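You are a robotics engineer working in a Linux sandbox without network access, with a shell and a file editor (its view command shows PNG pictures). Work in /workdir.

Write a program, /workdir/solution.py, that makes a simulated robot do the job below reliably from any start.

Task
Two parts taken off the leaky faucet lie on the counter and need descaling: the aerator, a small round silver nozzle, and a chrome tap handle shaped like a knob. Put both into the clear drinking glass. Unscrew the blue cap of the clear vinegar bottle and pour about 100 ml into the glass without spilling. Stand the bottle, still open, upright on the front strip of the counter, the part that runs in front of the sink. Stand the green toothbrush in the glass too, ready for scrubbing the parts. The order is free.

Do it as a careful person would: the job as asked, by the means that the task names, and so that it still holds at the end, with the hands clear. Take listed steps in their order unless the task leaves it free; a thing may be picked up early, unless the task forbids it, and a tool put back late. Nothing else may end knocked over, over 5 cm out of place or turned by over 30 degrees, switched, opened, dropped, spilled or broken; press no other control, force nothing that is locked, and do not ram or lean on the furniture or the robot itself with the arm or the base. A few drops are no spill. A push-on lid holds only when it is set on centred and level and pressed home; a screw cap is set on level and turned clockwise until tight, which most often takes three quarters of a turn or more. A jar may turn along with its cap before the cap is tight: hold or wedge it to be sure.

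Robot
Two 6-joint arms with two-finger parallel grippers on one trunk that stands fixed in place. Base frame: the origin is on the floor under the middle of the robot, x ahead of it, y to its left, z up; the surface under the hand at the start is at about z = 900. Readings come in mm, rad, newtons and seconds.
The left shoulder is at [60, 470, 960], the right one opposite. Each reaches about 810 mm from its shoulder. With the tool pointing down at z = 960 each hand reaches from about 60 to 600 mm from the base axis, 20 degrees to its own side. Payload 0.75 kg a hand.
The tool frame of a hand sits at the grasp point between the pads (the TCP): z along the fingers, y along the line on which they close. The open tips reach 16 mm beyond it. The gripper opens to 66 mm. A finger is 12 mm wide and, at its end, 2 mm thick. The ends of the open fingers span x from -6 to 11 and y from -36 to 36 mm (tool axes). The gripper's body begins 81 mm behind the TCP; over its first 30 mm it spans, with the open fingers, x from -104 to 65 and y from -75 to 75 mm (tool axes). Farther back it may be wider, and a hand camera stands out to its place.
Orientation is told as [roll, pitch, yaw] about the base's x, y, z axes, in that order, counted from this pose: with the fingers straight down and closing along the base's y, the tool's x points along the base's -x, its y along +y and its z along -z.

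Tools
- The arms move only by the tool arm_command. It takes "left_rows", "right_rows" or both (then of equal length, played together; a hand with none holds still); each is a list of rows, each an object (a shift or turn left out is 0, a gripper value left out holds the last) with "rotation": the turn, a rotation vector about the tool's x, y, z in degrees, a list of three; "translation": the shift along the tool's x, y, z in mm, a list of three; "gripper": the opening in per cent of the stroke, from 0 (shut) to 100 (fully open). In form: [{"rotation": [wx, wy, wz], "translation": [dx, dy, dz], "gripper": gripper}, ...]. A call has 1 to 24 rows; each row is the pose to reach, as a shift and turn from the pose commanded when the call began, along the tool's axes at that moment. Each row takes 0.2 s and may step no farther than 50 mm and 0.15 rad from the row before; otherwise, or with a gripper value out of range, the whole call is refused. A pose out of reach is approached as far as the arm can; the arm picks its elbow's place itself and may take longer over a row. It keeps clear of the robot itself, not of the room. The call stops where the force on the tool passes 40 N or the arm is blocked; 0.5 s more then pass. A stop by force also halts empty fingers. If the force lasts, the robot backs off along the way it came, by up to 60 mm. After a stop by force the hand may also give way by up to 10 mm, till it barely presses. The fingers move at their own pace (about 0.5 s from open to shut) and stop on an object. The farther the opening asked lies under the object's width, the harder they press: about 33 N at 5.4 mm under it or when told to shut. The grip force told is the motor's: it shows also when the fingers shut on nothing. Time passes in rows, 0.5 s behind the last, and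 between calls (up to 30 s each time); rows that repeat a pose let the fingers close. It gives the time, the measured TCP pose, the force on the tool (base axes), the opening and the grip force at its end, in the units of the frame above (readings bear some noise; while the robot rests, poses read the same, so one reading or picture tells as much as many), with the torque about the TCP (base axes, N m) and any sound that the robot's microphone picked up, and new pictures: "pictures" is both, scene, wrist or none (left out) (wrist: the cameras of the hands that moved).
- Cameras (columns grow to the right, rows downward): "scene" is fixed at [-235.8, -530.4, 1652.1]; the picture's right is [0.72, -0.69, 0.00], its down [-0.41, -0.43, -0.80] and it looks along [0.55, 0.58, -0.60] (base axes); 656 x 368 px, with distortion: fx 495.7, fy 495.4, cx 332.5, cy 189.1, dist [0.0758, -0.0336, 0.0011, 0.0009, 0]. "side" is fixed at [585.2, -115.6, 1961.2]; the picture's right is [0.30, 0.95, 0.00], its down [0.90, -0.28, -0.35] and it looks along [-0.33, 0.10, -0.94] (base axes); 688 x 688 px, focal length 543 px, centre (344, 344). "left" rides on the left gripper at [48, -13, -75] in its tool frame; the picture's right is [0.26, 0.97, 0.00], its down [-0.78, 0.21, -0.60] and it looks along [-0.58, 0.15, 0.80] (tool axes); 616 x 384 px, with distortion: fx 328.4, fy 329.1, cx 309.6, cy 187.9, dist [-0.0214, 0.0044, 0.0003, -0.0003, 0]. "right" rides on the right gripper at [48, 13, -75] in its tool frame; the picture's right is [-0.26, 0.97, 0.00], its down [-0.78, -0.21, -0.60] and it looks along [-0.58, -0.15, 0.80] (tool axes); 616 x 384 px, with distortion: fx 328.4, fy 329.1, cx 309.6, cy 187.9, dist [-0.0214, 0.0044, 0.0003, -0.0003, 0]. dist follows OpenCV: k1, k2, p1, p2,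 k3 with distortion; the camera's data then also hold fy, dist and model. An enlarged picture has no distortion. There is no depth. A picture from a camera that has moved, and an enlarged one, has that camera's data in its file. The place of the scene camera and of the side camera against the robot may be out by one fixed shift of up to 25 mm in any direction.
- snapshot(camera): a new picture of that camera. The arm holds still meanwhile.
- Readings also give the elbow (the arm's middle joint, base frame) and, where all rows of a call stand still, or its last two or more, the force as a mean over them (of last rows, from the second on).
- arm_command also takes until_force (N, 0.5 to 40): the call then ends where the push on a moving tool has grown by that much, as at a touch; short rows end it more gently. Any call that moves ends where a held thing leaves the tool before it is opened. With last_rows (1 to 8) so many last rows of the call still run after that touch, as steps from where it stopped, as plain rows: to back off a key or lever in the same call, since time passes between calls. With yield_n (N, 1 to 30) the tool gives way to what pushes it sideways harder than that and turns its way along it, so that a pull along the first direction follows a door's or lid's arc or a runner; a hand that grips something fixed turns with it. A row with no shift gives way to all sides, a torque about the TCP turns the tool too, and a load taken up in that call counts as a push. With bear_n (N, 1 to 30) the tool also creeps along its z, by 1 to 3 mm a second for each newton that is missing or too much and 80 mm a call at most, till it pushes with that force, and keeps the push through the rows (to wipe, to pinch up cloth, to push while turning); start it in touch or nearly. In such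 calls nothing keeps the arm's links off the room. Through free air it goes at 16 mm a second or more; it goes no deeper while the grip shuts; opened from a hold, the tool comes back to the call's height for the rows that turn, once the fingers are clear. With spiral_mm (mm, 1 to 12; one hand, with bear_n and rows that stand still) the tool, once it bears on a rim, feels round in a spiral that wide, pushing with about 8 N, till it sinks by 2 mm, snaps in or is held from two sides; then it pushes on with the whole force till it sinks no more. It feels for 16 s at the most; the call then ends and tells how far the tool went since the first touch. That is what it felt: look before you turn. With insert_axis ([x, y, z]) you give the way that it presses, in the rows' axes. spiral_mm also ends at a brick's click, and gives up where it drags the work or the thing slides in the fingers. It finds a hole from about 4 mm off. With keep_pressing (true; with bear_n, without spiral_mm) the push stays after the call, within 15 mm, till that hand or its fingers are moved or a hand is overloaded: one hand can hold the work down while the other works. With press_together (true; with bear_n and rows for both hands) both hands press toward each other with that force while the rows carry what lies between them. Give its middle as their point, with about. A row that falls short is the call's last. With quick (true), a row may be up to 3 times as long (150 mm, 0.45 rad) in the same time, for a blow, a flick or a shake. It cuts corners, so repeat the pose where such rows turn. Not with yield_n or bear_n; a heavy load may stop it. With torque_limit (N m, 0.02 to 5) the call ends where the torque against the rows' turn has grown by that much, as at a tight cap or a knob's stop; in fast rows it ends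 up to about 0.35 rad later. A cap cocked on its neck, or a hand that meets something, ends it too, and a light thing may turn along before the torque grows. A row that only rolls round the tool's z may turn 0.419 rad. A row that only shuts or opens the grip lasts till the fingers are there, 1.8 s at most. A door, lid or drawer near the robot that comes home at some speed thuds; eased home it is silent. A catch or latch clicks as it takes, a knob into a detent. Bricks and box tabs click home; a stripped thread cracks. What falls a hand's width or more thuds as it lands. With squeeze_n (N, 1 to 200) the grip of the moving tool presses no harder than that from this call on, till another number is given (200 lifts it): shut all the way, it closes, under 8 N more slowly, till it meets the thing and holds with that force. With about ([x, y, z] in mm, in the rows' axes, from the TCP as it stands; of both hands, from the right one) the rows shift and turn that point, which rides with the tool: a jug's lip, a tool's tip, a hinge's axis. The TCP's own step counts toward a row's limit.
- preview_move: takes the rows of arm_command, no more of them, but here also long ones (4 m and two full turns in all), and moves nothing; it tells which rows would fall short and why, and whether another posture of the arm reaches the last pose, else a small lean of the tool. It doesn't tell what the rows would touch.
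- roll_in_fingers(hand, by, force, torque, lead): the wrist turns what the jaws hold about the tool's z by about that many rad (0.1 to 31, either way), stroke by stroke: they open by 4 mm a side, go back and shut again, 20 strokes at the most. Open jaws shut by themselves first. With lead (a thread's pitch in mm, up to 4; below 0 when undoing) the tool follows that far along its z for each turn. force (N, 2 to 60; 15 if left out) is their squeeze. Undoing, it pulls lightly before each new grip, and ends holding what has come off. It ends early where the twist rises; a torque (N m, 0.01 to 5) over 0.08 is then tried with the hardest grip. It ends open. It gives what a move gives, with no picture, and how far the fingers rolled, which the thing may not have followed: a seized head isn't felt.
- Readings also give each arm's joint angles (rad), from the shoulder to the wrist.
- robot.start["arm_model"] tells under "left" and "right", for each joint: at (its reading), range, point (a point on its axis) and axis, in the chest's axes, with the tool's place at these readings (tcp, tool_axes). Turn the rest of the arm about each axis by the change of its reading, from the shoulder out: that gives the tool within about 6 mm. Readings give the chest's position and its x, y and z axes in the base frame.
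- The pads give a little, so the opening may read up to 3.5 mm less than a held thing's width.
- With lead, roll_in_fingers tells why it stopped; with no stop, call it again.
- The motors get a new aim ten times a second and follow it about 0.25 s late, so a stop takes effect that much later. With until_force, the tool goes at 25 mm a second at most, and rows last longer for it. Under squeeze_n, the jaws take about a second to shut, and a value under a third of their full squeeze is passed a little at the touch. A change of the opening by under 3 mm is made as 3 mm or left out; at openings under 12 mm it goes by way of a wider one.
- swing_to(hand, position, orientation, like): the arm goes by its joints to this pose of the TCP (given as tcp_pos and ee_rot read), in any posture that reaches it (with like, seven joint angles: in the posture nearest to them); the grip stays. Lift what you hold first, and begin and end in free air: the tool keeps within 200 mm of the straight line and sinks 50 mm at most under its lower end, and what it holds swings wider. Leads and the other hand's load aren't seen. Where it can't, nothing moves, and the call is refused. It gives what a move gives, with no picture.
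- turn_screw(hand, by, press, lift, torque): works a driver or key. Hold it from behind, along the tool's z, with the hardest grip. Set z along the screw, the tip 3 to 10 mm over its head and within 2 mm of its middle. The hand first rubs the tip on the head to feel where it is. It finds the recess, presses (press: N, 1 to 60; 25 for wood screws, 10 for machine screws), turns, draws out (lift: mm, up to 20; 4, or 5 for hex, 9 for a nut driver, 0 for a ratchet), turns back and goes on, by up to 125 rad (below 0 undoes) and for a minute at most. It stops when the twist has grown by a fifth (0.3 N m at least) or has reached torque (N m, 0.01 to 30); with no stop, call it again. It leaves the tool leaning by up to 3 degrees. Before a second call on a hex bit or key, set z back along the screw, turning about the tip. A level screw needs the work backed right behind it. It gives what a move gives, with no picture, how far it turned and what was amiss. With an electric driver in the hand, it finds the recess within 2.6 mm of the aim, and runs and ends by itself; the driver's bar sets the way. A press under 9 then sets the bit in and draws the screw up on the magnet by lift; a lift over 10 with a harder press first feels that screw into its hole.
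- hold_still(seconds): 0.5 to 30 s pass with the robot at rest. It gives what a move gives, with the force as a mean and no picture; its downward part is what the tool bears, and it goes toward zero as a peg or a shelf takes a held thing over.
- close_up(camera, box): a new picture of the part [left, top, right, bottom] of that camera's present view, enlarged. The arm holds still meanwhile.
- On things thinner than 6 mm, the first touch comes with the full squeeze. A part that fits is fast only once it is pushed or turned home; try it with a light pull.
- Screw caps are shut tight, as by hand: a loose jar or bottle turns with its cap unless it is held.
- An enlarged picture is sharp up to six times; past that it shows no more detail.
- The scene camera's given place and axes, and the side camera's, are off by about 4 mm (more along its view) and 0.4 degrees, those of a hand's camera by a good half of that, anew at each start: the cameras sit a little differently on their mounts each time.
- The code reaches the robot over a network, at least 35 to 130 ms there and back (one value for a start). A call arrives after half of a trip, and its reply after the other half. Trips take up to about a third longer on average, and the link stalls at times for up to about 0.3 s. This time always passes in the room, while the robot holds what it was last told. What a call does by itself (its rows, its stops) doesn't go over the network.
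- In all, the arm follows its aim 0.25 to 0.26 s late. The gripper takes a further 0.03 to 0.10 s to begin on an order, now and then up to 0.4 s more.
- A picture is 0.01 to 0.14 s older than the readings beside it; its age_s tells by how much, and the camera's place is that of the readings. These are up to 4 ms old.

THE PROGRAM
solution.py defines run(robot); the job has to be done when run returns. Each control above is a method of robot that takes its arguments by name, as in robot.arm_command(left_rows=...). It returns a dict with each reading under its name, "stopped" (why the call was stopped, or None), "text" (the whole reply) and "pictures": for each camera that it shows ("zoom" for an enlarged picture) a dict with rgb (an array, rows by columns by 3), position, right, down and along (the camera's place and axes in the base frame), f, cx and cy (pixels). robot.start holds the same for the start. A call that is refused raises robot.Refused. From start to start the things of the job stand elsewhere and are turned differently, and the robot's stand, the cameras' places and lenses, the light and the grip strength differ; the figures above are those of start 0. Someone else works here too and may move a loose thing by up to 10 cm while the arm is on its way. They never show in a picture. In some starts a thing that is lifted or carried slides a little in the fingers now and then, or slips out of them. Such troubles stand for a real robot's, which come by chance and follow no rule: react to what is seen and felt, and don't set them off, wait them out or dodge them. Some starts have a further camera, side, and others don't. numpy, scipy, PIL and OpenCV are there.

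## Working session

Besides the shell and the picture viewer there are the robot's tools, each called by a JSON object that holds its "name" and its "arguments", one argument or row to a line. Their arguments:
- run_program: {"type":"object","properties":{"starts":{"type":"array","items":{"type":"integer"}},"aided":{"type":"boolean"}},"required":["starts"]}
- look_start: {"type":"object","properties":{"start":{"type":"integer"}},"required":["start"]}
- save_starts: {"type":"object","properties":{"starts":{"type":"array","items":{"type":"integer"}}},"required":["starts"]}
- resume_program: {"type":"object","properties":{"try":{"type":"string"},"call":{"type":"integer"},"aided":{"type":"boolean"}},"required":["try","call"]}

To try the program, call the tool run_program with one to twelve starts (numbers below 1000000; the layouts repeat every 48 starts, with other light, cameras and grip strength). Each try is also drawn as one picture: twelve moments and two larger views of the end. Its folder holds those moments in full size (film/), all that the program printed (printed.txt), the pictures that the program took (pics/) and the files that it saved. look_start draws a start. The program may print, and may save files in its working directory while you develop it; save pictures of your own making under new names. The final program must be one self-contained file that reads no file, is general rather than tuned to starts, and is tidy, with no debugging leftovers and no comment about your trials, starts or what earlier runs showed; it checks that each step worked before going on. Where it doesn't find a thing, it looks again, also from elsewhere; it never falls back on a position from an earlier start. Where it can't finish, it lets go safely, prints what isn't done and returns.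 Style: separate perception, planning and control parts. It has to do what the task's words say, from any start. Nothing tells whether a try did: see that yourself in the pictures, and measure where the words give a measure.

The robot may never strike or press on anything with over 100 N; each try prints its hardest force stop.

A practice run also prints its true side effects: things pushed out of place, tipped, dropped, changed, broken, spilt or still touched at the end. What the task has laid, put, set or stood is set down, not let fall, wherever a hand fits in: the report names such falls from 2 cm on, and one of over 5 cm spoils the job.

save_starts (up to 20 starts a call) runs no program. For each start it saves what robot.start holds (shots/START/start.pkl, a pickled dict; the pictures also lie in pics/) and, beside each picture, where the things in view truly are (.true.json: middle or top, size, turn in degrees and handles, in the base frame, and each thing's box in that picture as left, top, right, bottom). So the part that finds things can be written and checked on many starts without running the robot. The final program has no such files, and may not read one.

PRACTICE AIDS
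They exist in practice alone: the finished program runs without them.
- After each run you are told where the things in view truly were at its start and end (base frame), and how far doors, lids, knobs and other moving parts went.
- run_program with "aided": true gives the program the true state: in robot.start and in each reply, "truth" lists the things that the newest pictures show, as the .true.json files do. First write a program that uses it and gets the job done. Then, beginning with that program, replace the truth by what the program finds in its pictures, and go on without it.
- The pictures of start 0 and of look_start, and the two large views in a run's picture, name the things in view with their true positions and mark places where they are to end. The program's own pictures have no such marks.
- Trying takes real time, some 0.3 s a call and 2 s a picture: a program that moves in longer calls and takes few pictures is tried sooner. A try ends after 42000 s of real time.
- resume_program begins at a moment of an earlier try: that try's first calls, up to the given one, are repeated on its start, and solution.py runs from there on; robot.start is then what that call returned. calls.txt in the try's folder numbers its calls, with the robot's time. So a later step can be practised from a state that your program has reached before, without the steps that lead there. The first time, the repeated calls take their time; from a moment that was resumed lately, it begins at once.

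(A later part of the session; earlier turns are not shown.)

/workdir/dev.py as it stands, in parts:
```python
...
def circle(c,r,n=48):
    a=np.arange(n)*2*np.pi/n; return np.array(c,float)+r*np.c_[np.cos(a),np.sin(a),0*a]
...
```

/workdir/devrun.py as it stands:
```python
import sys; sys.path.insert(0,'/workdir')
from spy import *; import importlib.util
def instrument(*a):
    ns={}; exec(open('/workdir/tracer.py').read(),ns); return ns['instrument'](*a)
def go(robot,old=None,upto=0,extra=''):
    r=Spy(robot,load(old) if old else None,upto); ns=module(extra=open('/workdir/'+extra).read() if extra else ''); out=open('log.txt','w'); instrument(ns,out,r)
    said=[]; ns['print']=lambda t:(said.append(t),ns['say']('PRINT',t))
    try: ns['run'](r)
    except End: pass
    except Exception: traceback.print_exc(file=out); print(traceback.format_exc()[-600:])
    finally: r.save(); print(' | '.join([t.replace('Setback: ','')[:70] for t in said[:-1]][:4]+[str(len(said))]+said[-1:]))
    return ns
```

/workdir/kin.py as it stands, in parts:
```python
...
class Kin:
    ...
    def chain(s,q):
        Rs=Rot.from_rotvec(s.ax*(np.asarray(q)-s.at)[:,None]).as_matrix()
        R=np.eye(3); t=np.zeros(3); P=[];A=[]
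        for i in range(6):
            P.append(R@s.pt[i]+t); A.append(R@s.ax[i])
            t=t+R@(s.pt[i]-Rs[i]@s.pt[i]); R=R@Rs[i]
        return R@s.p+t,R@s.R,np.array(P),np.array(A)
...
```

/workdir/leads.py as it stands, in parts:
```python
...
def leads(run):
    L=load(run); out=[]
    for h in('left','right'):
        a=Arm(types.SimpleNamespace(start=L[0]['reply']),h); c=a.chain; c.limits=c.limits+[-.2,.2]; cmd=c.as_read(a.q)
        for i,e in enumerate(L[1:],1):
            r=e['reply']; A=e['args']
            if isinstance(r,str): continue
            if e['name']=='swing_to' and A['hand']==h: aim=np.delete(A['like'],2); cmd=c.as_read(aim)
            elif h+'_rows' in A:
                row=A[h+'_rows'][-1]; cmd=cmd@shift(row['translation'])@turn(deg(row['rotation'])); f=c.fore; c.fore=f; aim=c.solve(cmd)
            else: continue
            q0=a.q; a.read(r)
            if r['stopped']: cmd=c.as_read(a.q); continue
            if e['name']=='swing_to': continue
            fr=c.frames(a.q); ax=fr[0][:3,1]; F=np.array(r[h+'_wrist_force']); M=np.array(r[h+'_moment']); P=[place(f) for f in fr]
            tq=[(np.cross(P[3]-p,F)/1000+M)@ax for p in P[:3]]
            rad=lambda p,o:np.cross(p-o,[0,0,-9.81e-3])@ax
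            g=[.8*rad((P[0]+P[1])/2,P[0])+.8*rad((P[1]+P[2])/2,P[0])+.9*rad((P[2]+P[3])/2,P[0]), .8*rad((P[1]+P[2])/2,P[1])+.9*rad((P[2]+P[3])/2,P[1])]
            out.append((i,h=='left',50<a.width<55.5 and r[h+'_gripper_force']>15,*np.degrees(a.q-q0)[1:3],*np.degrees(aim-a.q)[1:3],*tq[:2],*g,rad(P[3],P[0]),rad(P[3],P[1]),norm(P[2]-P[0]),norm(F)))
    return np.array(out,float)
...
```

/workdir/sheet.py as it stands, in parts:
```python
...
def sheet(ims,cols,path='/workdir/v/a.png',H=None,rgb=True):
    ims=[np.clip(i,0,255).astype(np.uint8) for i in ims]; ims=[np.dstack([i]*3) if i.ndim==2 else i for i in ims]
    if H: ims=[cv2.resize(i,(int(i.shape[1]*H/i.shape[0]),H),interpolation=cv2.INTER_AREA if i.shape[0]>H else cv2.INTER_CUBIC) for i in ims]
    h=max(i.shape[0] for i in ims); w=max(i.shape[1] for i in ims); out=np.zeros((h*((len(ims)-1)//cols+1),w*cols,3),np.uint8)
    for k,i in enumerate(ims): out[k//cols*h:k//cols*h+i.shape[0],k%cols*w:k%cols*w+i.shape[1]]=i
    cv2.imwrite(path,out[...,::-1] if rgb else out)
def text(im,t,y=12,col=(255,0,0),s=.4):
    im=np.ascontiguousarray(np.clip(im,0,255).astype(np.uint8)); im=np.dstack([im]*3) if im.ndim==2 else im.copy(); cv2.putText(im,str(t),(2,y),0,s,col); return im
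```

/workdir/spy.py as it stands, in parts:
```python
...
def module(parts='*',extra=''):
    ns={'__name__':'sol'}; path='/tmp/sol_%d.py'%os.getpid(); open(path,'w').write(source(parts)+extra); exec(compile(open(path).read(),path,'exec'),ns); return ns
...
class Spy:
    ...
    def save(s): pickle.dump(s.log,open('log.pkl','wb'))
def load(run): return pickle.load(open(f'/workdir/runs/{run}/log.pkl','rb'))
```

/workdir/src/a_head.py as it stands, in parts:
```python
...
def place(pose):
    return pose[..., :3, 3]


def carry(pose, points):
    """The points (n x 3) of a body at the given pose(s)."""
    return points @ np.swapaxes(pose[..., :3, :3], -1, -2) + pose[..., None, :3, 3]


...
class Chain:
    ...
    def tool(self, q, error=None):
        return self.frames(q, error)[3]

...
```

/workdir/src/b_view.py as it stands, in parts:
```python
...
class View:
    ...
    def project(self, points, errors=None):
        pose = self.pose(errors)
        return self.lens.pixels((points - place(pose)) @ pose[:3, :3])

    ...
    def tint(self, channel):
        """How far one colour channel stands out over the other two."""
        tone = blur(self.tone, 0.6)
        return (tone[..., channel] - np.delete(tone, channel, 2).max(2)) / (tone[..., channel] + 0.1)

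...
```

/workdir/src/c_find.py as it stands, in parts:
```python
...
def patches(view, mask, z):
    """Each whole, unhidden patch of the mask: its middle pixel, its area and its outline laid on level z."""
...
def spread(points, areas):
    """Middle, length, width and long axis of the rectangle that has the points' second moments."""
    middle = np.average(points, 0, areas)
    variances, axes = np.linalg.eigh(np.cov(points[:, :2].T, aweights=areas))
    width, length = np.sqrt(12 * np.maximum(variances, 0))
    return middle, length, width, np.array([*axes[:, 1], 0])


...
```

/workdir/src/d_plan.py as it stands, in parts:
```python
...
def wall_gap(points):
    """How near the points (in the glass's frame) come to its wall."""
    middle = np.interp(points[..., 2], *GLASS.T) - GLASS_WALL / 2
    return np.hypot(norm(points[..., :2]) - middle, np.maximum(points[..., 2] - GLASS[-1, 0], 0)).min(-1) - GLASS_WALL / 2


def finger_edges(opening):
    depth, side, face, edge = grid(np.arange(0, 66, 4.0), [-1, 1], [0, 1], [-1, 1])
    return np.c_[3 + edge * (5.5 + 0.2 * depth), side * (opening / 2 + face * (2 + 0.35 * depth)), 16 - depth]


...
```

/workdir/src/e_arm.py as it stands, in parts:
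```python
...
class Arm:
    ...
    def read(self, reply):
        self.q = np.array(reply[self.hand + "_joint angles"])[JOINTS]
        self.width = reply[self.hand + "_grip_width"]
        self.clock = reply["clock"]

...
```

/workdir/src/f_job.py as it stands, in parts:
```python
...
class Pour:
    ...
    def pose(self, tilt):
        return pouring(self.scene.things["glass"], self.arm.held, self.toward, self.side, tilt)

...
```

View /workdir/v/b.png

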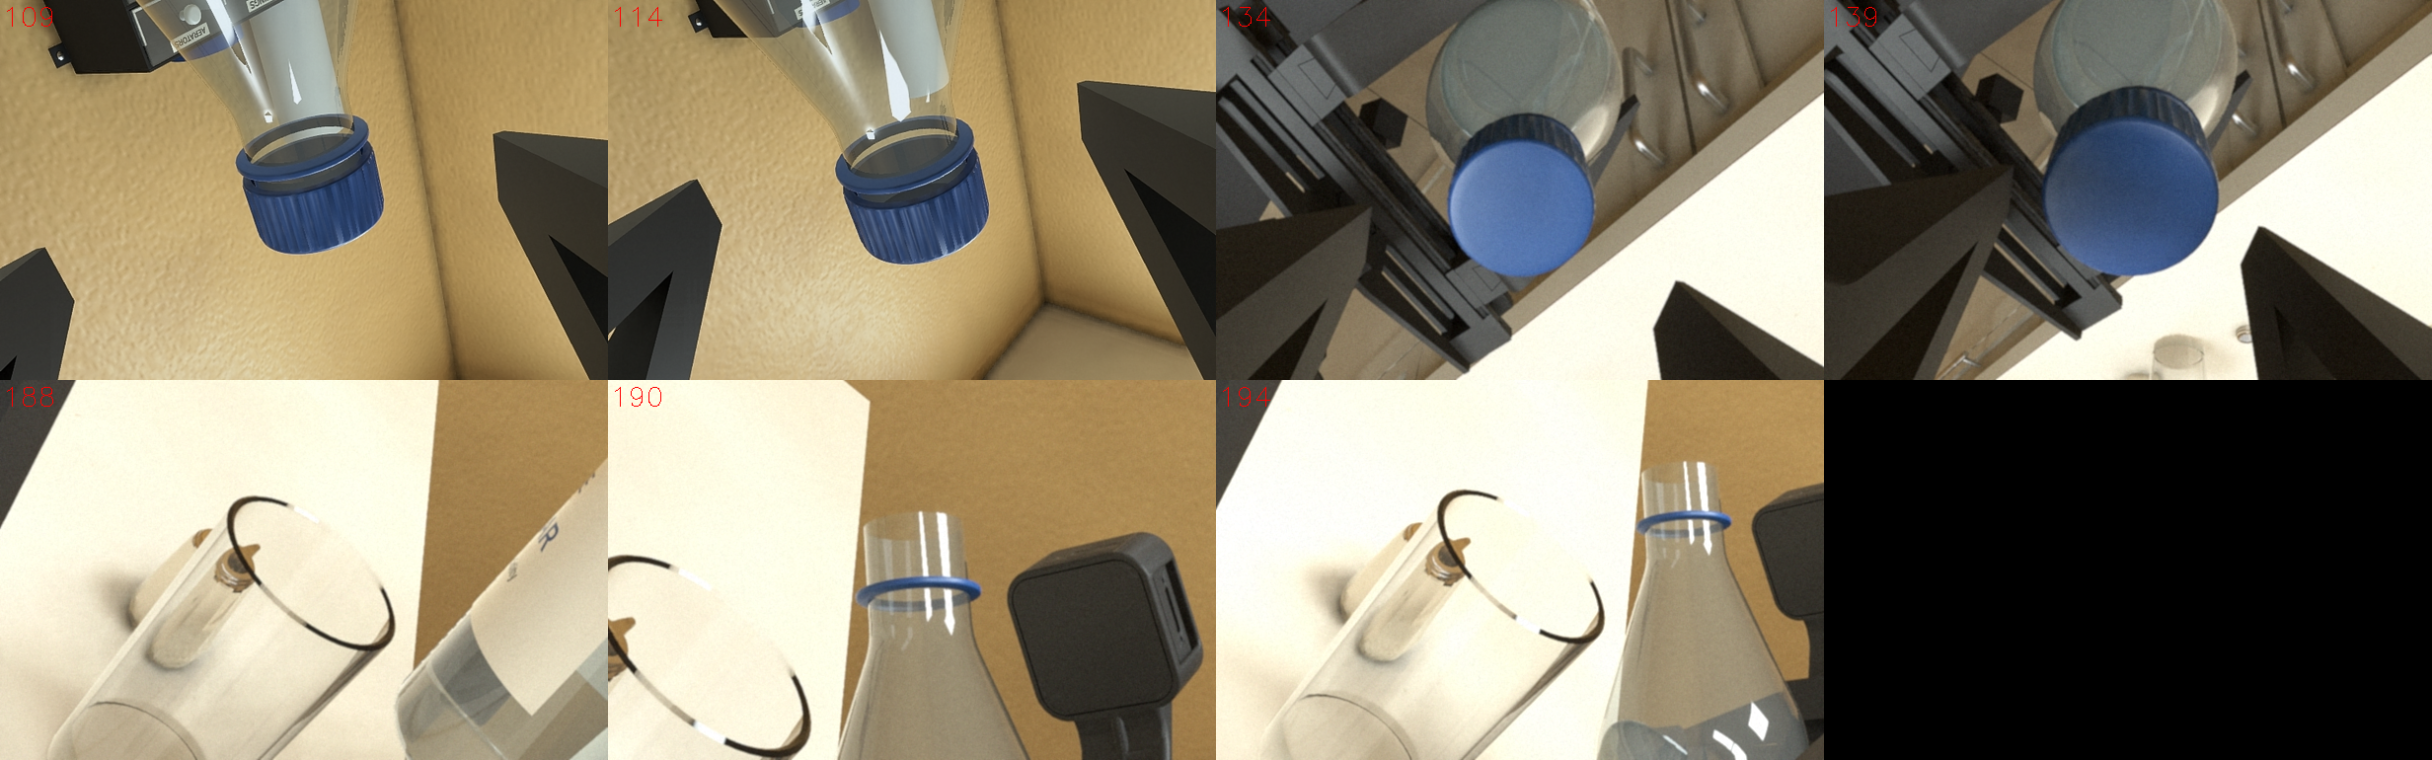

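View /workdir/v/a.png

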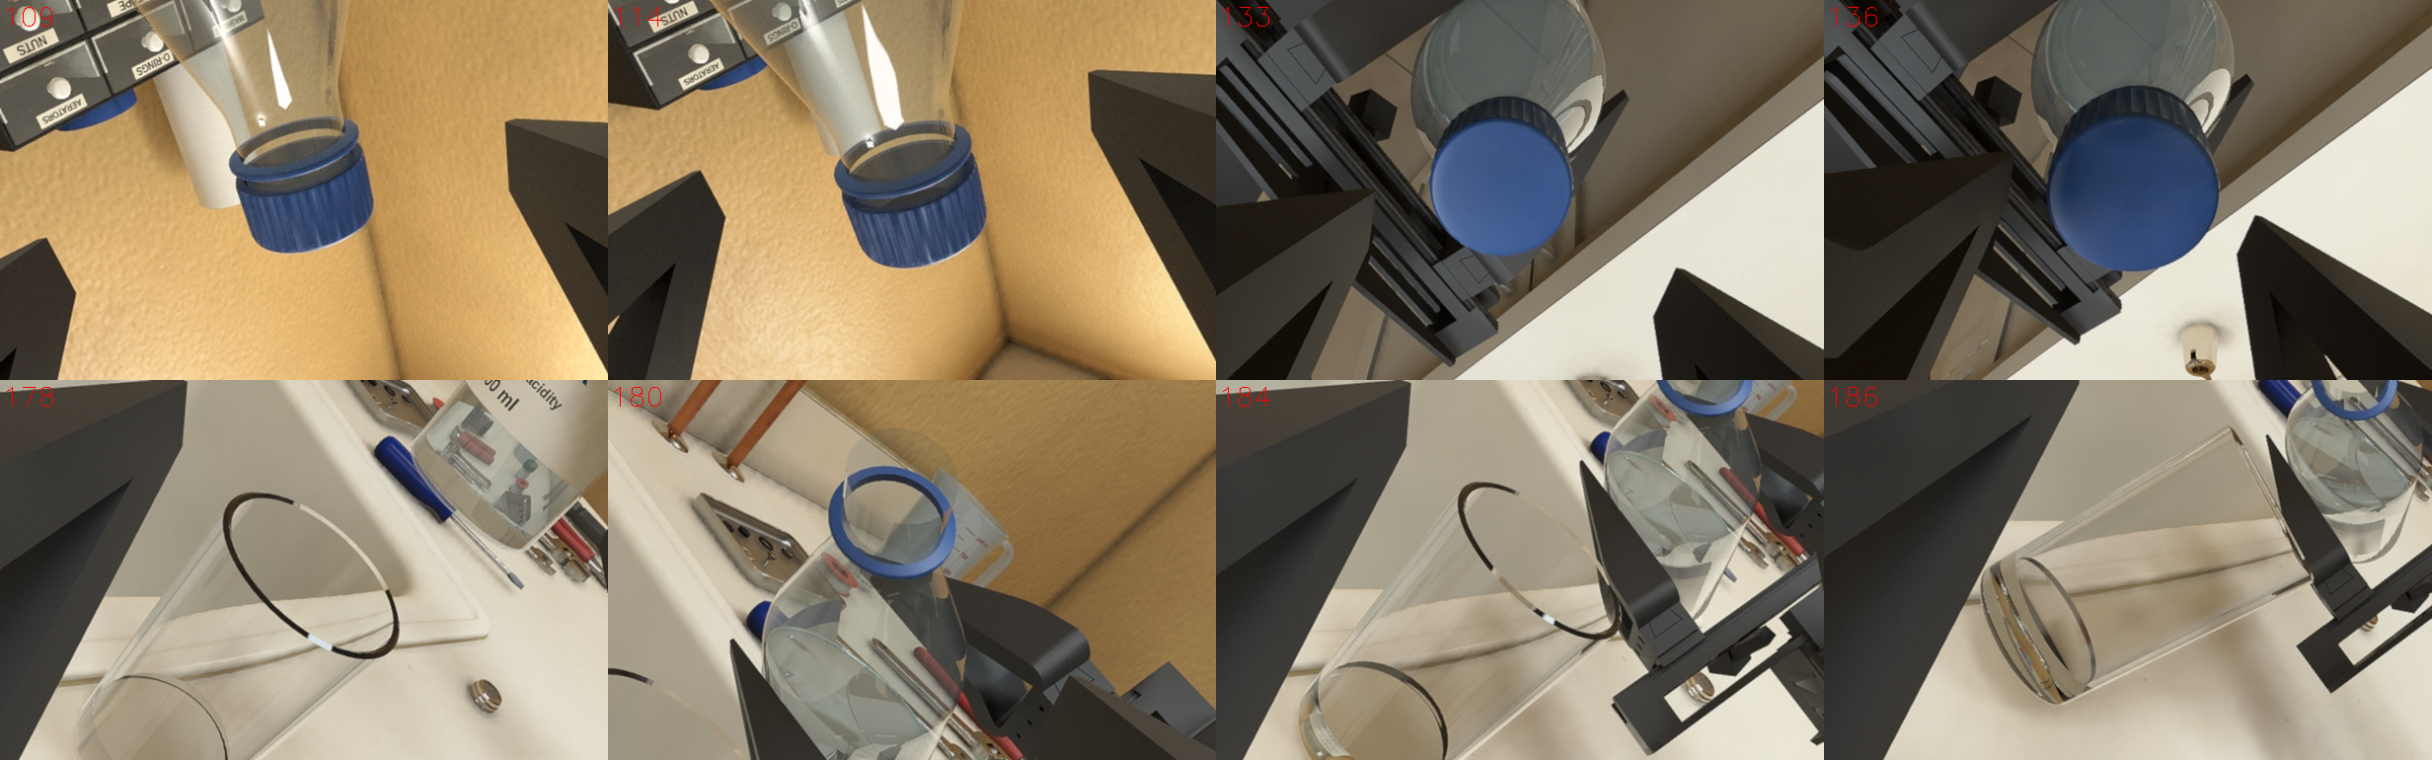

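```bash
cd /workdir && export OMP_NUM_THREADS=1 OPENBLAS_NUM_THREADS=1 && cat sheet.py && cat > rp.py <<'E'
"""replay a logged run up to a call; gives ns, job"""
from spy import *; from sheet import *
import devrun,io
def replay(run,upto,extra=''):
    run=sorted(glob.glob('/workdir/runs/'+run+'*'))[0].split('/')[-1]
    L=load(run); r=Spy(None,L,upto); ns=module(extra=extra); jobs=[]
    J=ns['Job']; init=J.__init__
    def i2(s,robot): init(s,robot); jobs.append(s)
    J.__init__=i2
    views=[]; V=ns['View']; vi=V.__init__
    def v2(s,*a): vi(s,*a); s.call=r.calls; s.state=[(x.q.copy(),x.goal.copy(),x.held,x.width) for x in jobs[0].arms]; s.things=dict(jobs[0].scene.things); views.append(s)
    V.__init__=v2
    try: ns['run'](r)
    except End: pass
    return ns,jobs[0],{v.call:v for v in views},L
def dots(view,pts,img=None,col=(255,0,0),r=1):
    import cv2
    img=view.rgb.copy() if img is None else img
    for p in view.project(pts): cv2.circle(img,tuple(np.round(p).astype(int).tolist()),r,col,-1)
    return img
E
cat > t1.py <<'E'
from rp import *
ns,job,V,L=replay('032_start66',186)
globals().update({k:v for k,v in ns.items() if not k.startswith('__')})
ims=[]
for c in (133,136,178,180,184,186):
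    v=V[c]; q,goal,held,w=v.state[1]; tool=job.arms[1].chain.tool(q)
    print(c,'tcp',place(tool),'held',place(held.pose),'w',w, 'q',np.degrees(q))
    im=dots(v,carry(tool,finger_edges(w)))
    dots(v,carry(tool@held.pose,SHAPES['bottle']),im,(0,200,0))
    g=V[180].things['glass']; dots(v,carry(g,SHAPES['glass']),im,(0,0,255))
    print('  gap',wall_gap(carry(inv(g)@tool,finger_edges(w))),wall_gap(carry(inv(g)@tool@held.pose,SHAPES['bottle'])))
    ims.append(im)
sheet(ims,3,H=384)
print(np.degrees(job.arms[1].chain.error[:9]),np.degrees(job.arms[0].chain.error[:9]))
E
python t1.py
```

```text
import cv2,numpy as np
def sheet(ims,cols,path='/workdir/v/a.png',H=None,rgb=True):
    ims=[np.clip(i,0,255).astype(np.uint8) for i in ims]; ims=[np.dstack([i]*3) if i.ndim==2 else i for i in ims]
    if H: ims=[cv2.resize(i,(int(i.shape[1]*H/i.shape[0]),H),interpolation=cv2.INTER_AREA if i.shape[0]>H else cv2.INTER_CUBIC) for i in ims]
    h=max(i.shape[0] for i in ims); w=max(i.shape[1] for i in ims); out=np.zeros((h*((len(ims)-1)//cols+1),w*cols,3),np.uint8)
    for k,i in enumerate(ims): out[k//cols*h:k//cols*h+i.shape[0],k%cols*w:k%cols*w+i.shape[1]]=i
    cv2.imwrite(path,out[...,::-1] if rgb else out)
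def text(im,t,y=12,col=(255,0,0),s=.4):
    im=np.ascontiguousarray(np.clip(im,0,255).astype(np.uint8)); im=np.dstack([im]*3) if im.ndim==2 else im.copy(); cv2.putText(im,str(t),(2,y),0,s,col); return im
133 tcp [ 223.9  126.8 1041.9] held [120.   0. -14.] w 54.0 q [ 74.6  19.4  98.1   5.4 -16.1 -11.6]
  gap 378.33077669852105 384.1006949284636
136 tcp [ 223.9  126.8 1041.9] held [138.3  -4.9 -24.7] w 54.0 q [ 74.6  19.4  98.1   5.4 -16.1 -11.6]
  gap 378.33077669852105 375.04029921284314
178 tcp [ 681.9 -180.4 1159.3] held [133.9  -5.4 -24.4] w 53.7 q [ 30.6  29.3  66.8  75.8 -21.3 -71.6]
  gap 126.89203661708365 27.47285449060533
180 tcp [ 678.  -175.1 1043. ] held [133.9  -5.4 -24.4] w 53.4 q [ 31.6  36.5  78.6  43.9 -33.9 -89. ]
  gap 6.3668247429051785 26.574730124681658
184 tcp [ 678.  -175.1 1043. ] held [128.   -4.6 -12.9] w 53.4 q [ 31.6  36.5  78.6  43.9 -33.9 -89. ]
  gap 6.3668247429051785 26.19458836190942
186 tcp [ 675.7 -203.8 1030.5] held [128.   -4.6 -12.9] w 53.4 q [ 29.   34.6  84.4  37.6 -35.1 -90.3]
  gap 39.80195903205615 38.063238066826756
[ 0.1  0.7  0.2 -0.9 -0.9 -1.7 -0.1 -0.6  0.2] [-0.1  0.2 -0.3  1.5 -1.4 -0.4  0.  -0.3  0.2]
```

View /workdir/v/a.png

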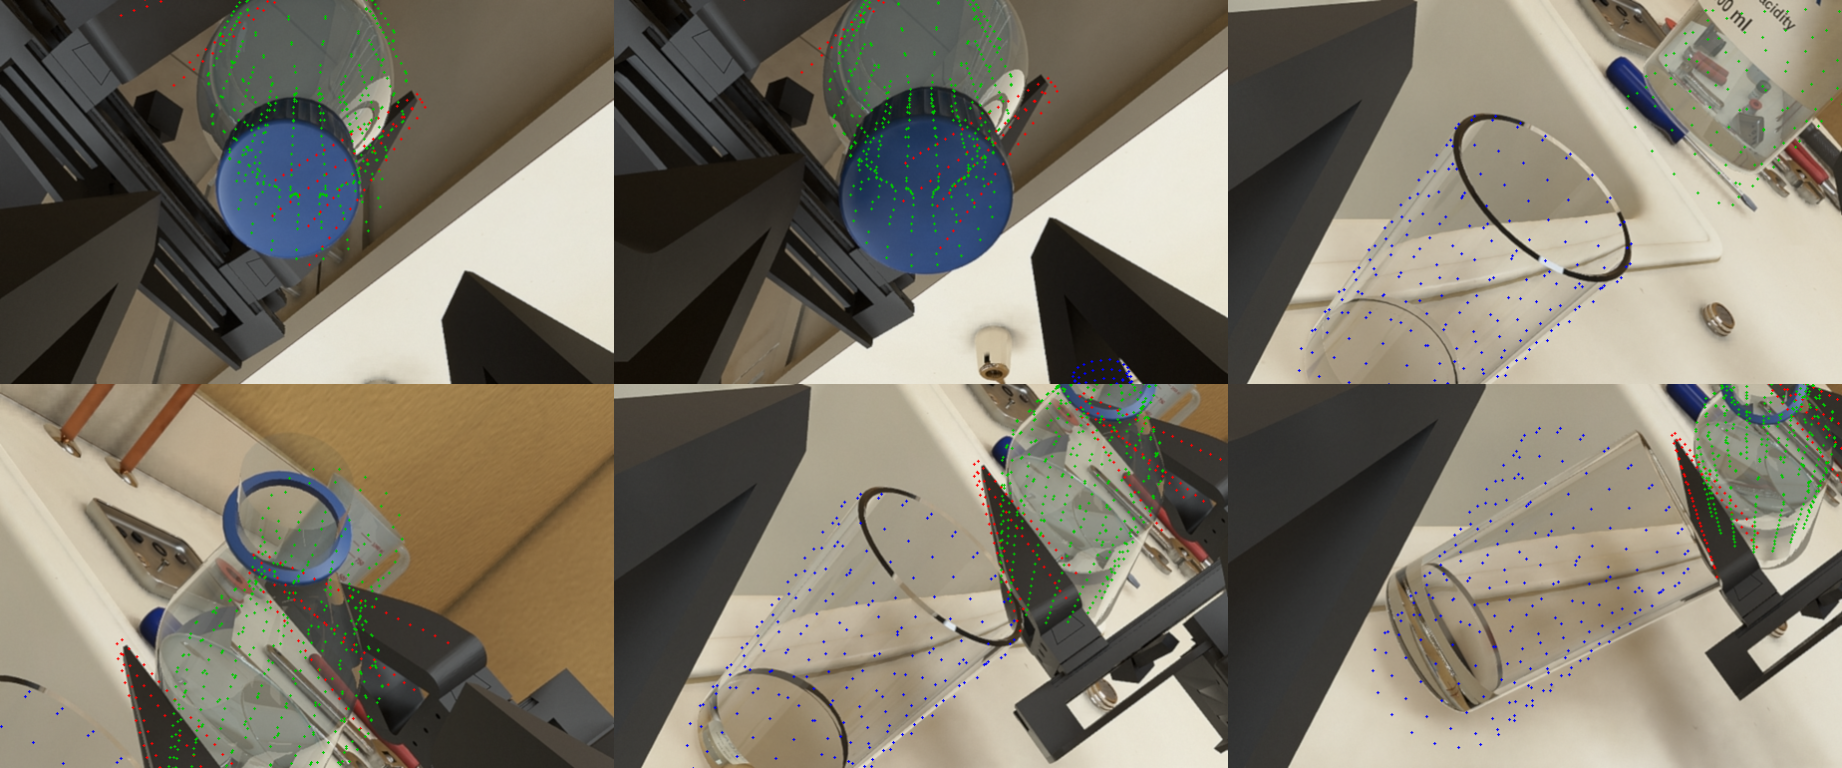

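```bash
cd /workdir && export OMP_NUM_THREADS=1 OPENBLAS_NUM_THREADS=1 && mkdir -p data && cat > dump.py <<'E'
"""dump.py RUN... : replays and stores the perception calls"""
import sys; from spy import *; import inspect
for name in sys.argv[1:]:
  for run in sorted(glob.glob('/workdir/runs/'+name)):
    run=run.split('/')[-1]; L=load(run); r=Spy(None,L,10**6); ns=module(); out=[]; ns['print']=lambda t:None
    def hook(n):
        f=ns[n]
        def g(view,*a):
            res=f(view,*a)
            out.append(dict(fn=n,call=r.calls,rgb=view.rgb,white=view.camera.white,pose=view.pose(),lens=view.lens.__dict__,args=a,res=res,who=[x.function for x in inspect.stack()[1:5]]))
            return res
        ns[n]=g
    for n in('fit_blue','fit_brush'): hook(n)
    try: ns['run'](r)
    except End: pass
    pickle.dump(out,open(f'/workdir/data/{run}.pkl','wb')); print(run,r.calls,len(L),len(out),flush=True)
E
(python dump.py 032_start10 032_start12 032_start13 032_start15 032_start6 031_start40 031_start9 > o0.txt 2>&1 &  python dump.py 032_start62 032_start66 032_start67 032_start71 032_start8 031_start41 031_start18 > o1.txt 2>&1; wait); cat o0.txt o1.txt
```

```text
032_start10 392 393 7
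032_start12 547 548 7
032_start13 556 557 6
032_start15 423 424 10
032_start6 417 418 7
replay differs at 253 close_up arm_command
031_start40 252 449 9
replay differs at 253 swing_to arm_command
031_start9 252 435 6
032_start62 559 560 8
032_start66 567 568 9
032_start67 488 489 10
032_start71 390 391 7
032_start8 536 537 7
replay differs at 272 close_up arm_command
031_start41 271 527 9
replay differs at 333 close_up arm_command
031_start18 332 1679 9
```

```bash
cd /workdir && sed -n '/stand_brush/,$p' runs/032_start13/log.txt | cut -c1-130 | head -50; echo ......; sed -n '/stand_brush/,/recover/p' runs/032_start62/log.txt | cut -c1-130 | tail -22
```

```text
#328 stand_brush 
 #328 offer_brush 
  #328 bring toothbrush 135
   #328 take toothbrush
    #330 swing R q[-20, -20, 60, 35, 95, 145] ->  t=405 miss [-2.2, 1.3, 1.6] w=42.6
    #331 grip L 34 ->  t=406 miss [2.3, 0.8, 2.4] w=33.9
    #333 swing L q[51, -13, 115, -42, 42, -29] ->  t=409 miss [-0.2, -0.1, 2.1] w=33.9
    #335 swing L q[27, 20, 72, 3, 79, 111] ->  t=413 miss [0.2, 0.8, -1.1] w=33.9
    #336 trim L ->  t=414 miss [0.1, -0.5, 0.0] w=33.9
    #337 refine toothbrush -> False P[540, 259, 900] yaw 93
    #338 follow L arr ->  t=415 miss [0.2, 0.0, 1.1] w=33.9
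    #338 search toothbrush
     #338 look_over 
      #340 swing L q[37, -20, 70, -40, 90, -120] ->  t=420 miss [-2.0, 1.3, 2.3] w=33.9
      #343 swing L q[77, 10, 60, -60, 80, -150] ->  t=423 miss [-0.5, -1.6, -0.6] w=33.9
      #346 swing L q[47, -10, 50, -10, 50, -160] ->  t=426 miss [-1.8, 2.5, 2.6] w=33.9
      #349 swing L q[47, -5, 40, 30, 75, 120] ->  t=432 miss [2.1, -0.1, -0.9] w=33.9
      #352 swing L q[47, -25, 55, -5, 80, 150] ->  t=435 miss [-1.5, 1.4, 1.3] w=33.9
      #355 swing L q[22, -20, 95, 25, 45, 130] ->  t=438 miss [1.7, 0.5, -0.4] w=33.9
      #358 swing L q[-3, 10, 45, 50, 75, 155] ->  t=441 miss [0.2, 0.3, -0.5] w=33.9
      #361 swing L q[-8, -25, 45, 30, 100, 135] ->  t=444 miss [-1.5, 1.5, -0.4] w=33.9
      #364 swing L q[-20, -20, 60, 35, 95, 145] ->  t=446 miss [1.0, 0.9, -0.0] w=33.9
      #367 swing R q[37, -20, 70, -40, 90, -120] ->  t=452 miss [1.5, 1.0, 0.5] w=42.6
      #370 swing R q[77, 10, 60, -60, 80, -150] ->  t=455 miss [0.2, 1.0, -0.1] w=42.6
      #373 swing R q[47, -10, 50, -10, 50, -160] ->  t=458 miss [-1.7, -1.5, 3.1] w=42.6
      #376 swing R q[47, -5, 40, 30, 75, 120] ->  t=464 miss [1.5, 1.2, -0.5] w=42.6
      #379 swing R q[47, -25, 55, -5, 80, 150] ->  t=467 miss [-1.1, -1.0, -0.0] w=42.6
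      #382 swing R q[22, -20, 95, 25, 45, 130] ->  t=470 miss [2.2, 0.1, -1.9] w=42.6
      #385 swing R q[-3, 10, 45, 50, 75, 155] ->  t=473 miss [0.5, -0.2, 0.2] w=42.6
      #388 swing R q[-8, -25, 45, 30, 100, 135] ->  t=476 miss [-1.8, -0.7, 0.7] w=42.6
      #391 swing R q[-20, -20, 60, 35, 95, 145] ->  t=479 miss [0.7, -0.1, -0.0] w=42.6
     #392 find toothbrush (   ) -> True P[540, 260, 900] yaw 92
   #392 take toothbrush
    #393 grip L 34 ->  t=481 miss [3.1, 1.5, -1.9] w=33.9
    #395 swing L q[27, 20, 73, 3, 79, 110] ->  t=484 miss [0.8, -0.5, -1.4] w=33.9
    #397 trim L ->  t=486 miss [-0.7, 0.3, 0.3] w=33.9
    #398 refine toothbrush -> False P[540, 260, 900] yaw 92
    #399 follow L arr ->  t=488 miss [0.0, 1.0, 0.8] w=33.9
    #402 trim L ->  t=491 miss [1.1, -0.4, 2.5] w=33.9
    #403 refine toothbrush -> False P[540, 260, 900] yaw 92
    #404 follow L arr ->  t=493 miss [0.8, 0.2, 1.4] w=33.9
    #407 trim L ->  t=496 miss [0.9, -0.9, -0.1] w=33.9
    #408 follow L arr ->  t=497 miss [0.5, -0.4, -0.9] w=33.9
    #411 trim L ->  t=500 miss [0.7, 0.0, 0.9] w=33.9
     #412 follow L arr ->  t=501 miss [1.8, -1.5, 3.4] w=33.9
     #413 follow L arr ->  t=502 miss [1.5, 0.5, 1.5] w=33.9
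     #414 follow L arr ->  t=503 miss [1.4, 0.7, 4.1] w=34.2
    #414 sink L 45 -> True t=503 miss [1.4, 0.7, 4.1] w=34.2
    #416 grip L 0 ->  t=505 miss [-0.2, -0.3, 2.2] w=0.0
   !! take Setback the left hand has no hold on the toothbrush
......
   #536 follow R arr ->  t=654 miss [-0.7, 1.3, 0.0] w=5.0
   #537 follow R arr ->  t=655 miss [1.1, -0.2, -0.1] w=5.0
   #538 follow R arr ->  t=656 miss [0.6, 0.8, 1.0] w=5.0
   #539 follow R arr ->  t=657 miss [-0.1, 2.0, 0.6] w=5.0
   #540 follow R arr ->  t=658 miss [1.7, 0.5, 0.6] w=5.0
   #541 follow R arr ->  t=658 miss [1.8, 0.3, -0.1] w=5.0
   #542 follow R arr ->  t=659 miss [1.1, 1.2, 0.1] w=5.0
   #543 follow R arr ->  t=660 miss [0.5, 0.6, 0.6] w=5.0
   #544 follow R arr ->  t=661 miss [1.2, -0.1, -0.9] w=5.0
   #545 follow R arr ->  t=662 miss [0.6, -0.4, 0.5] w=5.0
   #546 follow R arr ->  t=662 miss [0.1, -0.1, 0.8] w=4.8
   #547 follow R arr ->  t=663 miss [0.6, -0.5, 4.6] w=5.0
  #547 sink R 92 4 -> True t=663 miss [0.6, -0.5, 4.6] w=5.0
 #547 probe R P[515, -129, 1052] -> 0.768 
 #549 grip R 17 ->  t=665 miss [-0.5, 0.7, 0.3] w=16.9
 #551 grip R 34 ->  t=668 miss [0.3, -1.1, -1.0] w=33.9
 #553 follow R arr ->  t=672 miss [0.0, 0.6, 2.1] w=33.9
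 #555 area_in arr P[538, -138, 900] 110 -> 856 
#555 withdraw 
 #557 swing L q[-20, -20, 60, 35, 95, 145] ->  t=680 miss [-1.2, -0.9, 1.7] w=66.0
 #559 swing R q[-20, -20, 60, 35, 95, 145] ->  t=685 miss [-0.5, 0.6, 1.0] w=33.9
PRINT The job is done.
```

```bash
cd /workdir && export OMP_NUM_THREADS=1 OPENBLAS_NUM_THREADS=1 && cat > t1.py <<'E'
from rp import *
for run,lo in(('032_start13',328),('032_start62',330)):
    ns,job,V,L=replay(run,10**6)
    globals().update({k:v for k,v in ns.items() if not k.startswith('__')})
    ims=[]
    for i,e in enumerate(L):
        if i>lo and e['name']=='arm_command':
            k=list(e['args'])[0]; h=k[:-5]
            if e['args'][k][0].get('gripper')==0:
                a=job.arms[h=='right']
                for j in range(i-8,i+1):
                    r=L[j]['reply']
                    if h+'_joint angles' not in r: continue
                    P=a.chain.tool(np.array(r[h+'_joint angles'])[JOINTS]); print(j,L[j]['name'][:5],'tip',carry(P,np.array([[3,0,16.]]))[0],'z',P[:3,2]*10,'F',np.array(r[h+'_wrist_force']),r[h+'_grip_width'])
                print()
    if run.endswith('13'):
        cs=[c for c in V if c>lo and L[c]['name']=='close_up'][:6]
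        for c in cs:
            v=V[c]; ims.append(text(dots(v,carry(v.things['toothbrush'],SHAPES['toothbrush'])[::3]),c,26,s=.9))
            for p,a,b in patches(v,v.tint(1)>.13,907): print(c,spread(p,a)[:3],b)
        sheet(ims,3,H=300)
E
python t1.py
```

```text
The glass holds about 101 ml.
Setback: the left hand has no hold on the toothbrush.
Setback: the left hand has no hold on the toothbrush.
Setback: the left hand has no hold on the toothbrush.
Setback: the left hand has no hold on the toothbrush.
Not done: standing the toothbrush in the glass.
408 arm_c tip [537.9 343.2 909.3] z [ 2.1 -0.4 -9.8] F [ 3.6 -1.   6.7] 33.9
409 arm_c tip [536.5 344.2 908. ] z [ 2.  -0.3 -9.8] F [-15.7   4.8  -2.1] 33.9
410 arm_c tip [539.  343.5 910.9] z [ 2.1 -0.3 -9.8] F [ 4.5 -0.9 -5.1] 33.9
411 arm_c tip [538.1 343.8 911.2] z [ 2.1 -0.3 -9.8] F [18.7 -3.7  0.4] 33.9
412 arm_c tip [539.4 342.2 910.7] z [ 2.1 -0.4 -9.8] F [ 4.6 -1.3  5.4] 33.9
413 arm_c tip [539.  344.1 905.8] z [ 2.1 -0.4 -9.8] F [ 3.5 -1.3  8.2] 33.9
414 arm_c tip [539.  344.4 905.4] z [ 2.1 -0.4 -9.8] F [ 9.7  0.  14.7] 34.2
415 arm_c tip [539.  344.4 905.4] z [ 2.1 -0.4 -9.8] F [-2.7  0.2 -0.2] 33.9
416 arm_c tip [538.8 344.  907.6] z [ 2.1 -0.4 -9.8] F [-4.   0.9 -0.3] 0.0

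433 arm_c tip [536.9 343.  910.9] z [ 2.  -0.3 -9.8] F [ 4.5 -0.3  5.3] 33.9
434 arm_c tip [537.4 345.  907.5] z [ 2.  -0.3 -9.8] F [-0.4  0.6  4. ] 33.9
435 arm_c tip [536.9 343.  909.3] z [ 2.1 -0.3 -9.8] F [15.8 -2.3 -3. ] 33.9
436 arm_c tip [536.9 343.  909.8] z [ 2.1 -0.3 -9.8] F [-11.    1.6  -2.5] 33.9
437 arm_c tip [537.7 342.8 907.5] z [ 2.1 -0.3 -9.8] F [-12.7   2.1   0.8] 33.9
438 arm_c tip [538.4 343.1 905.2] z [ 2.1 -0.4 -9.8] F [ 8.8 -2.4 14.2] 34.4
439 arm_c tip [538.5 342.7 905.4] z [ 2.1 -0.4 -9.8] F [ 8.2 -0.9 15.6] 34.4
440 arm_c tip [538.4 343.8 905.3] z [ 2.1 -0.4 -9.8] F [-8.3  2.8  0.1] 34.2
441 arm_c tip [538.3 341.7 906.7] z [ 2.1 -0.4 -9.8] F [-5.8  1.6  0.4] 0.0

458 arm_c tip [539.6 344.3 909.5] z [ 2.  -0.6 -9.8] F [ 2.3 -0.6  5.3] 33.9
459 arm_c tip [539.8 343.4 908.5] z [ 2.  -0.5 -9.8] F [-9.9  2.9 -0.4] 33.9
460 arm_c tip [539.4 341.8 908.4] z [ 2.  -0.5 -9.8] F [ 6.1 -0.1 -6. ] 33.9
461 arm_c tip [541.  342.2 912.9] z [ 2.1 -0.6 -9.8] F [17.9 -4.2  0. ] 33.9
462 arm_c tip [538.1 343.8 906.5] z [ 2.  -0.5 -9.8] F [-3.   0.7  2.7] 33.9
463 arm_c tip [539.  343.2 904.7] z [ 2.  -0.5 -9.8] F [-14.6   3.2   3.5] 34.4
464 arm_c tip [540.9 342.4 905.7] z [ 2.1 -0.6 -9.8] F [-4.1  1.5  9.8] 34.7
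465 arm_c tip [540.3 342.5 905.1] z [ 2.1 -0.6 -9.8] F [4.4 0.2 3.5] 34.2
466 arm_c tip [540.6 342.5 907.1] z [ 2.1 -0.6 -9.8] F [-0.2  0.9  1.3] 0.0

540 arm_c tip [545.3 344.4 913.2] z [ 2.6  0.9 -9.6] F [ 4.1 -1.7  5.8] 33.9
541 arm_c tip [544.2 344.9 907.8] z [ 2.4  1.  -9.6] F [-17.   5.  -2.] 33.9
542 arm_c tip [543.7 344.1 911.7] z [ 2.5  1.  -9.6] F [-1.   0.  -8.9] 33.9
543 arm_c tip [544.6 343.8 913.8] z [ 2.5  1.  -9.6] F [-1.3  2.4 -7.1] 33.9
544 arm_c tip [545.2 343.8 908.5] z [ 2.5  1.  -9.6] F [ 3.3 -0.2  5.9] 33.9
545 arm_c tip [545.4 343.4 906.3] z [ 2.5  1.  -9.6] F [ 6.9 -1.3 11.5] 34.2
546 arm_c tip [545.6 343.  906.3] z [ 2.5  0.9 -9.6] F [ 4.9 -3.6 14.8] 34.2
547 arm_c tip [545.3 343.1 906.4] z [ 2.6  0.9 -9.6] F [-6.1  1.4  3. ] 34.2
548 arm_c tip [545.7 342.9 908.3] z [ 2.6  0.9 -9.6] F [-2.   0.3  2.3] 0.0
Traceback (most recent call last):
  File "/workdir/t1.py", line 16, in <module>
    if run.endswith('13'):
       ^^^^^^^^^^^^
AttributeError: 'function' object has no attribute 'endswith'
```

View /workdir/v/a.png

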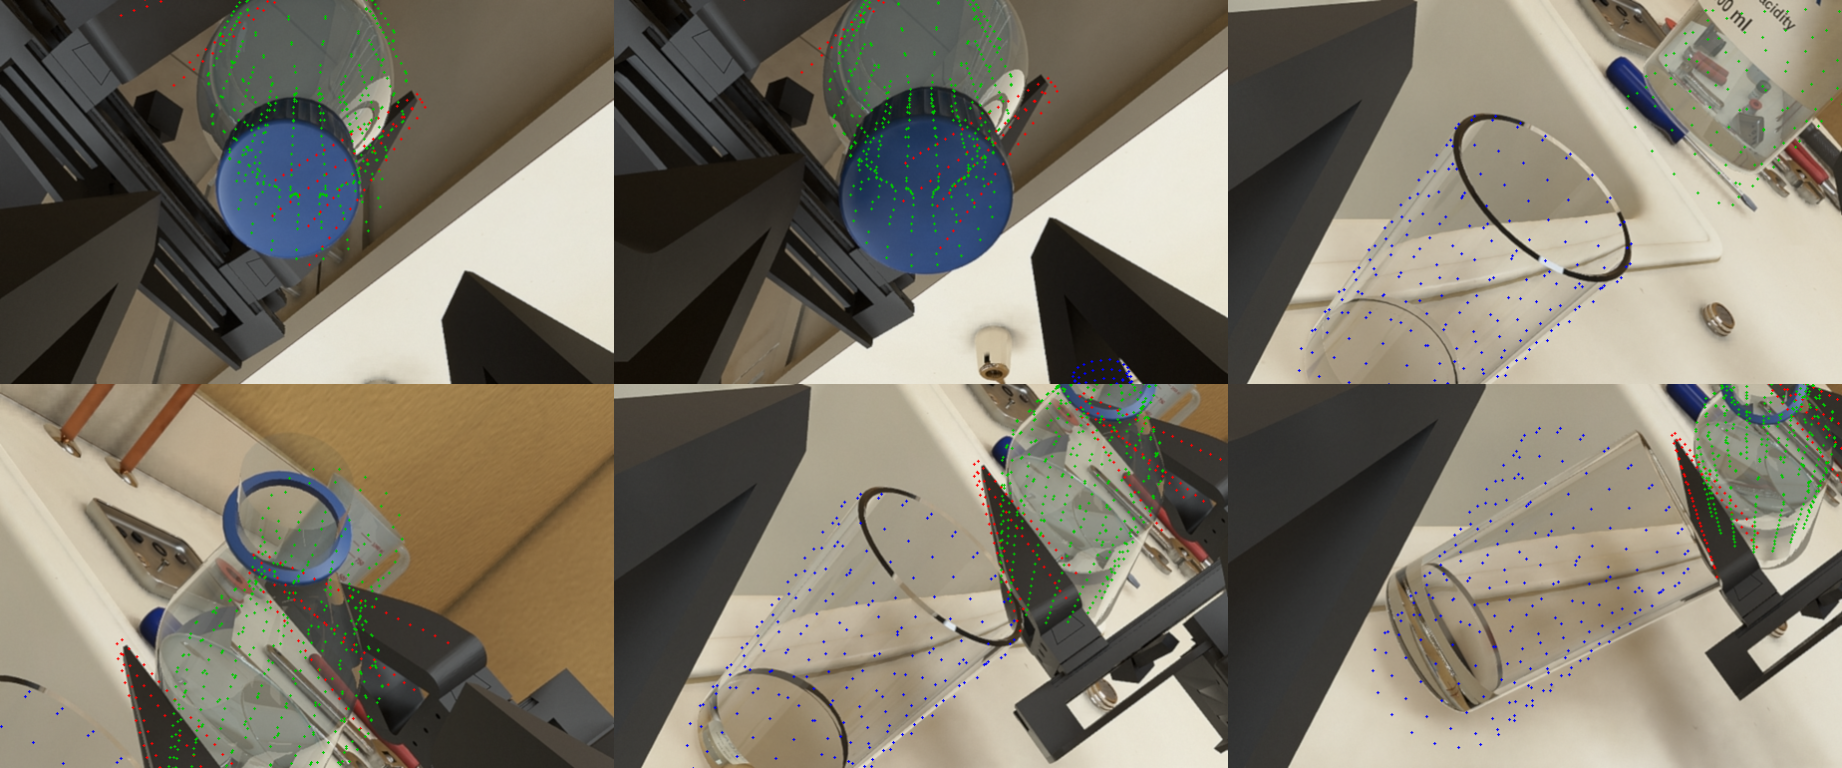

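```bash
cd /workdir && export OMP_NUM_THREADS=1 OPENBLAS_NUM_THREADS=1 && cat > t1.py <<'E'
from rp import *
ns,job,V,L=replay('032_start13',470)
globals().update({k:v for k,v in ns.items() if not k.startswith('__')})
ims=[]
cs=[c for c in V if c>328 and L[c]['name']=='close_up'][:4]
for c in cs:
    v=V[c]; ims.append(text(dots(v,carry(v.things['toothbrush'],SHAPES['toothbrush'])[::3]),c,26,s=.9))
    for p,a,b in patches(v,v.tint(1)>.13,907): print(c,spread(p,a)[:3],b)
sheet(ims,4,H=280)
E
python t1.py | tail -9; grep -h "refine toothbrush" runs/032*/log.txt | cut -c1-60 | grep -c True;  grep  "refine .* False" runs/032*/log.txt | cut -c1-90; grep -B12 "no hold on the tooth" runs/032_start62/log.txt | cut -c1-100 | head -14
```

```text
The glass holds about 101 ml.
Setback: the left hand has no hold on the toothbrush.
Setback: the left hand has no hold on the toothbrush.
Setback: the left hand has no hold on the toothbrush.
337 (array([539.4, 259.8, 907. ]), np.float64(68.54675253157855), np.float64(14.184201346784418)) True
398 (array([539.4, 259.7, 907. ]), np.float64(68.42145241115792), np.float64(14.26263914846263)) True
403 (array([539.5, 259.7, 907. ]), np.float64(69.4640530974228), np.float64(13.99833387369293)) True
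426 (array([538., 259., 907.]), np.float64(68.34998747418861), np.float64(13.929297002646246)) True
21
runs/032_start12/log.txt:   #285 refine knob -> False P[272, -156, 900] yaw 10
runs/032_start12/log.txt:   #351 refine knob -> False P[272, -159, 900] yaw -20
runs/032_start13/log.txt:    #337 refine toothbrush -> False P[540, 259, 900] yaw 93
runs/032_start13/log.txt:    #398 refine toothbrush -> False P[540, 260, 900] yaw 92
runs/032_start13/log.txt:    #403 refine toothbrush -> False P[540, 260, 900] yaw 92
runs/032_start13/log.txt:    #426 refine toothbrush -> False P[540, 260, 900] yaw 92
runs/032_start13/log.txt:    #429 refine toothbrush -> False P[540, 260, 900] yaw 92
runs/032_start13/log.txt:    #453 refine toothbrush -> False P[535, 259, 900] yaw 87
runs/032_start13/log.txt:    #479 refine toothbrush -> False P[535, 259, 900] yaw 87
runs/032_start13/log.txt:    #535 refine toothbrush -> False P[534, 260, 900] yaw 83
runs/032_start13/log.txt:    #537 refine toothbrush -> False P[534, 260, 900] yaw 83
runs/032_start66/log.txt:   #367 refine glass -> False P[648, -112, 900] yaw 0
runs/032_start66/log.txt:   #475 refine glass -> False P[623, -18, 900] yaw 0
runs/032_start8/log.txt:   #230 refine aerator -> False P[307, -11, 900] yaw 0
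    #370 grip L 34 ->  t=454 miss [0.3, -1.6, 3.5] w=34.0
    #372 follow L arr ->  t=457 miss [-0.5, 0.9, -0.7] w=34.0
    #374 swing L q[33, -32, 124, 40, 39, -47] ->  t=460 miss [-0.0, 0.5, 2.1] w=34.0
    #376 swing L q[-20, -20, 60, 35, 95, 145] ->  t=464 miss [1.4, 1.5, -1.4] w=34.0
    #377 grip L 66 ->  t=466 miss [1.1, 1.6, -1.3] w=66.0
    #379 swing R q[33, 5, 74, 3, 11, 1] ->  t=469 miss [-0.2, -1.3, 3.4] w=1.6
    #381 swing R q[33, 5, 98, 3, -14, 1] ->  t=472 miss [0.5, 0.3, -1.0] w=1.6
    #383 swing L q[50, 26, 88, 1, -28, -153] ->  t=478 miss [-0.4, -0.6, -1.5] w=66.0
    #386 trim L ->  t=481 miss [0.1, 0.5, 2.2] w=66.0
     #387 find_ring [539.33, -141.01, 1010.0] 22 32.5 36.5 -> ([538.45, -138.25, 1010.0] 0.69) 
    #387 refine glass -> True P[538, -138, 900] yaw 0
   #387 watch R arr 135 -> True 
  !! bring Setback the right hand has no hold on the toothbrush
 !! offer_brush Setback the right hand has no hold on the toothbrush
```

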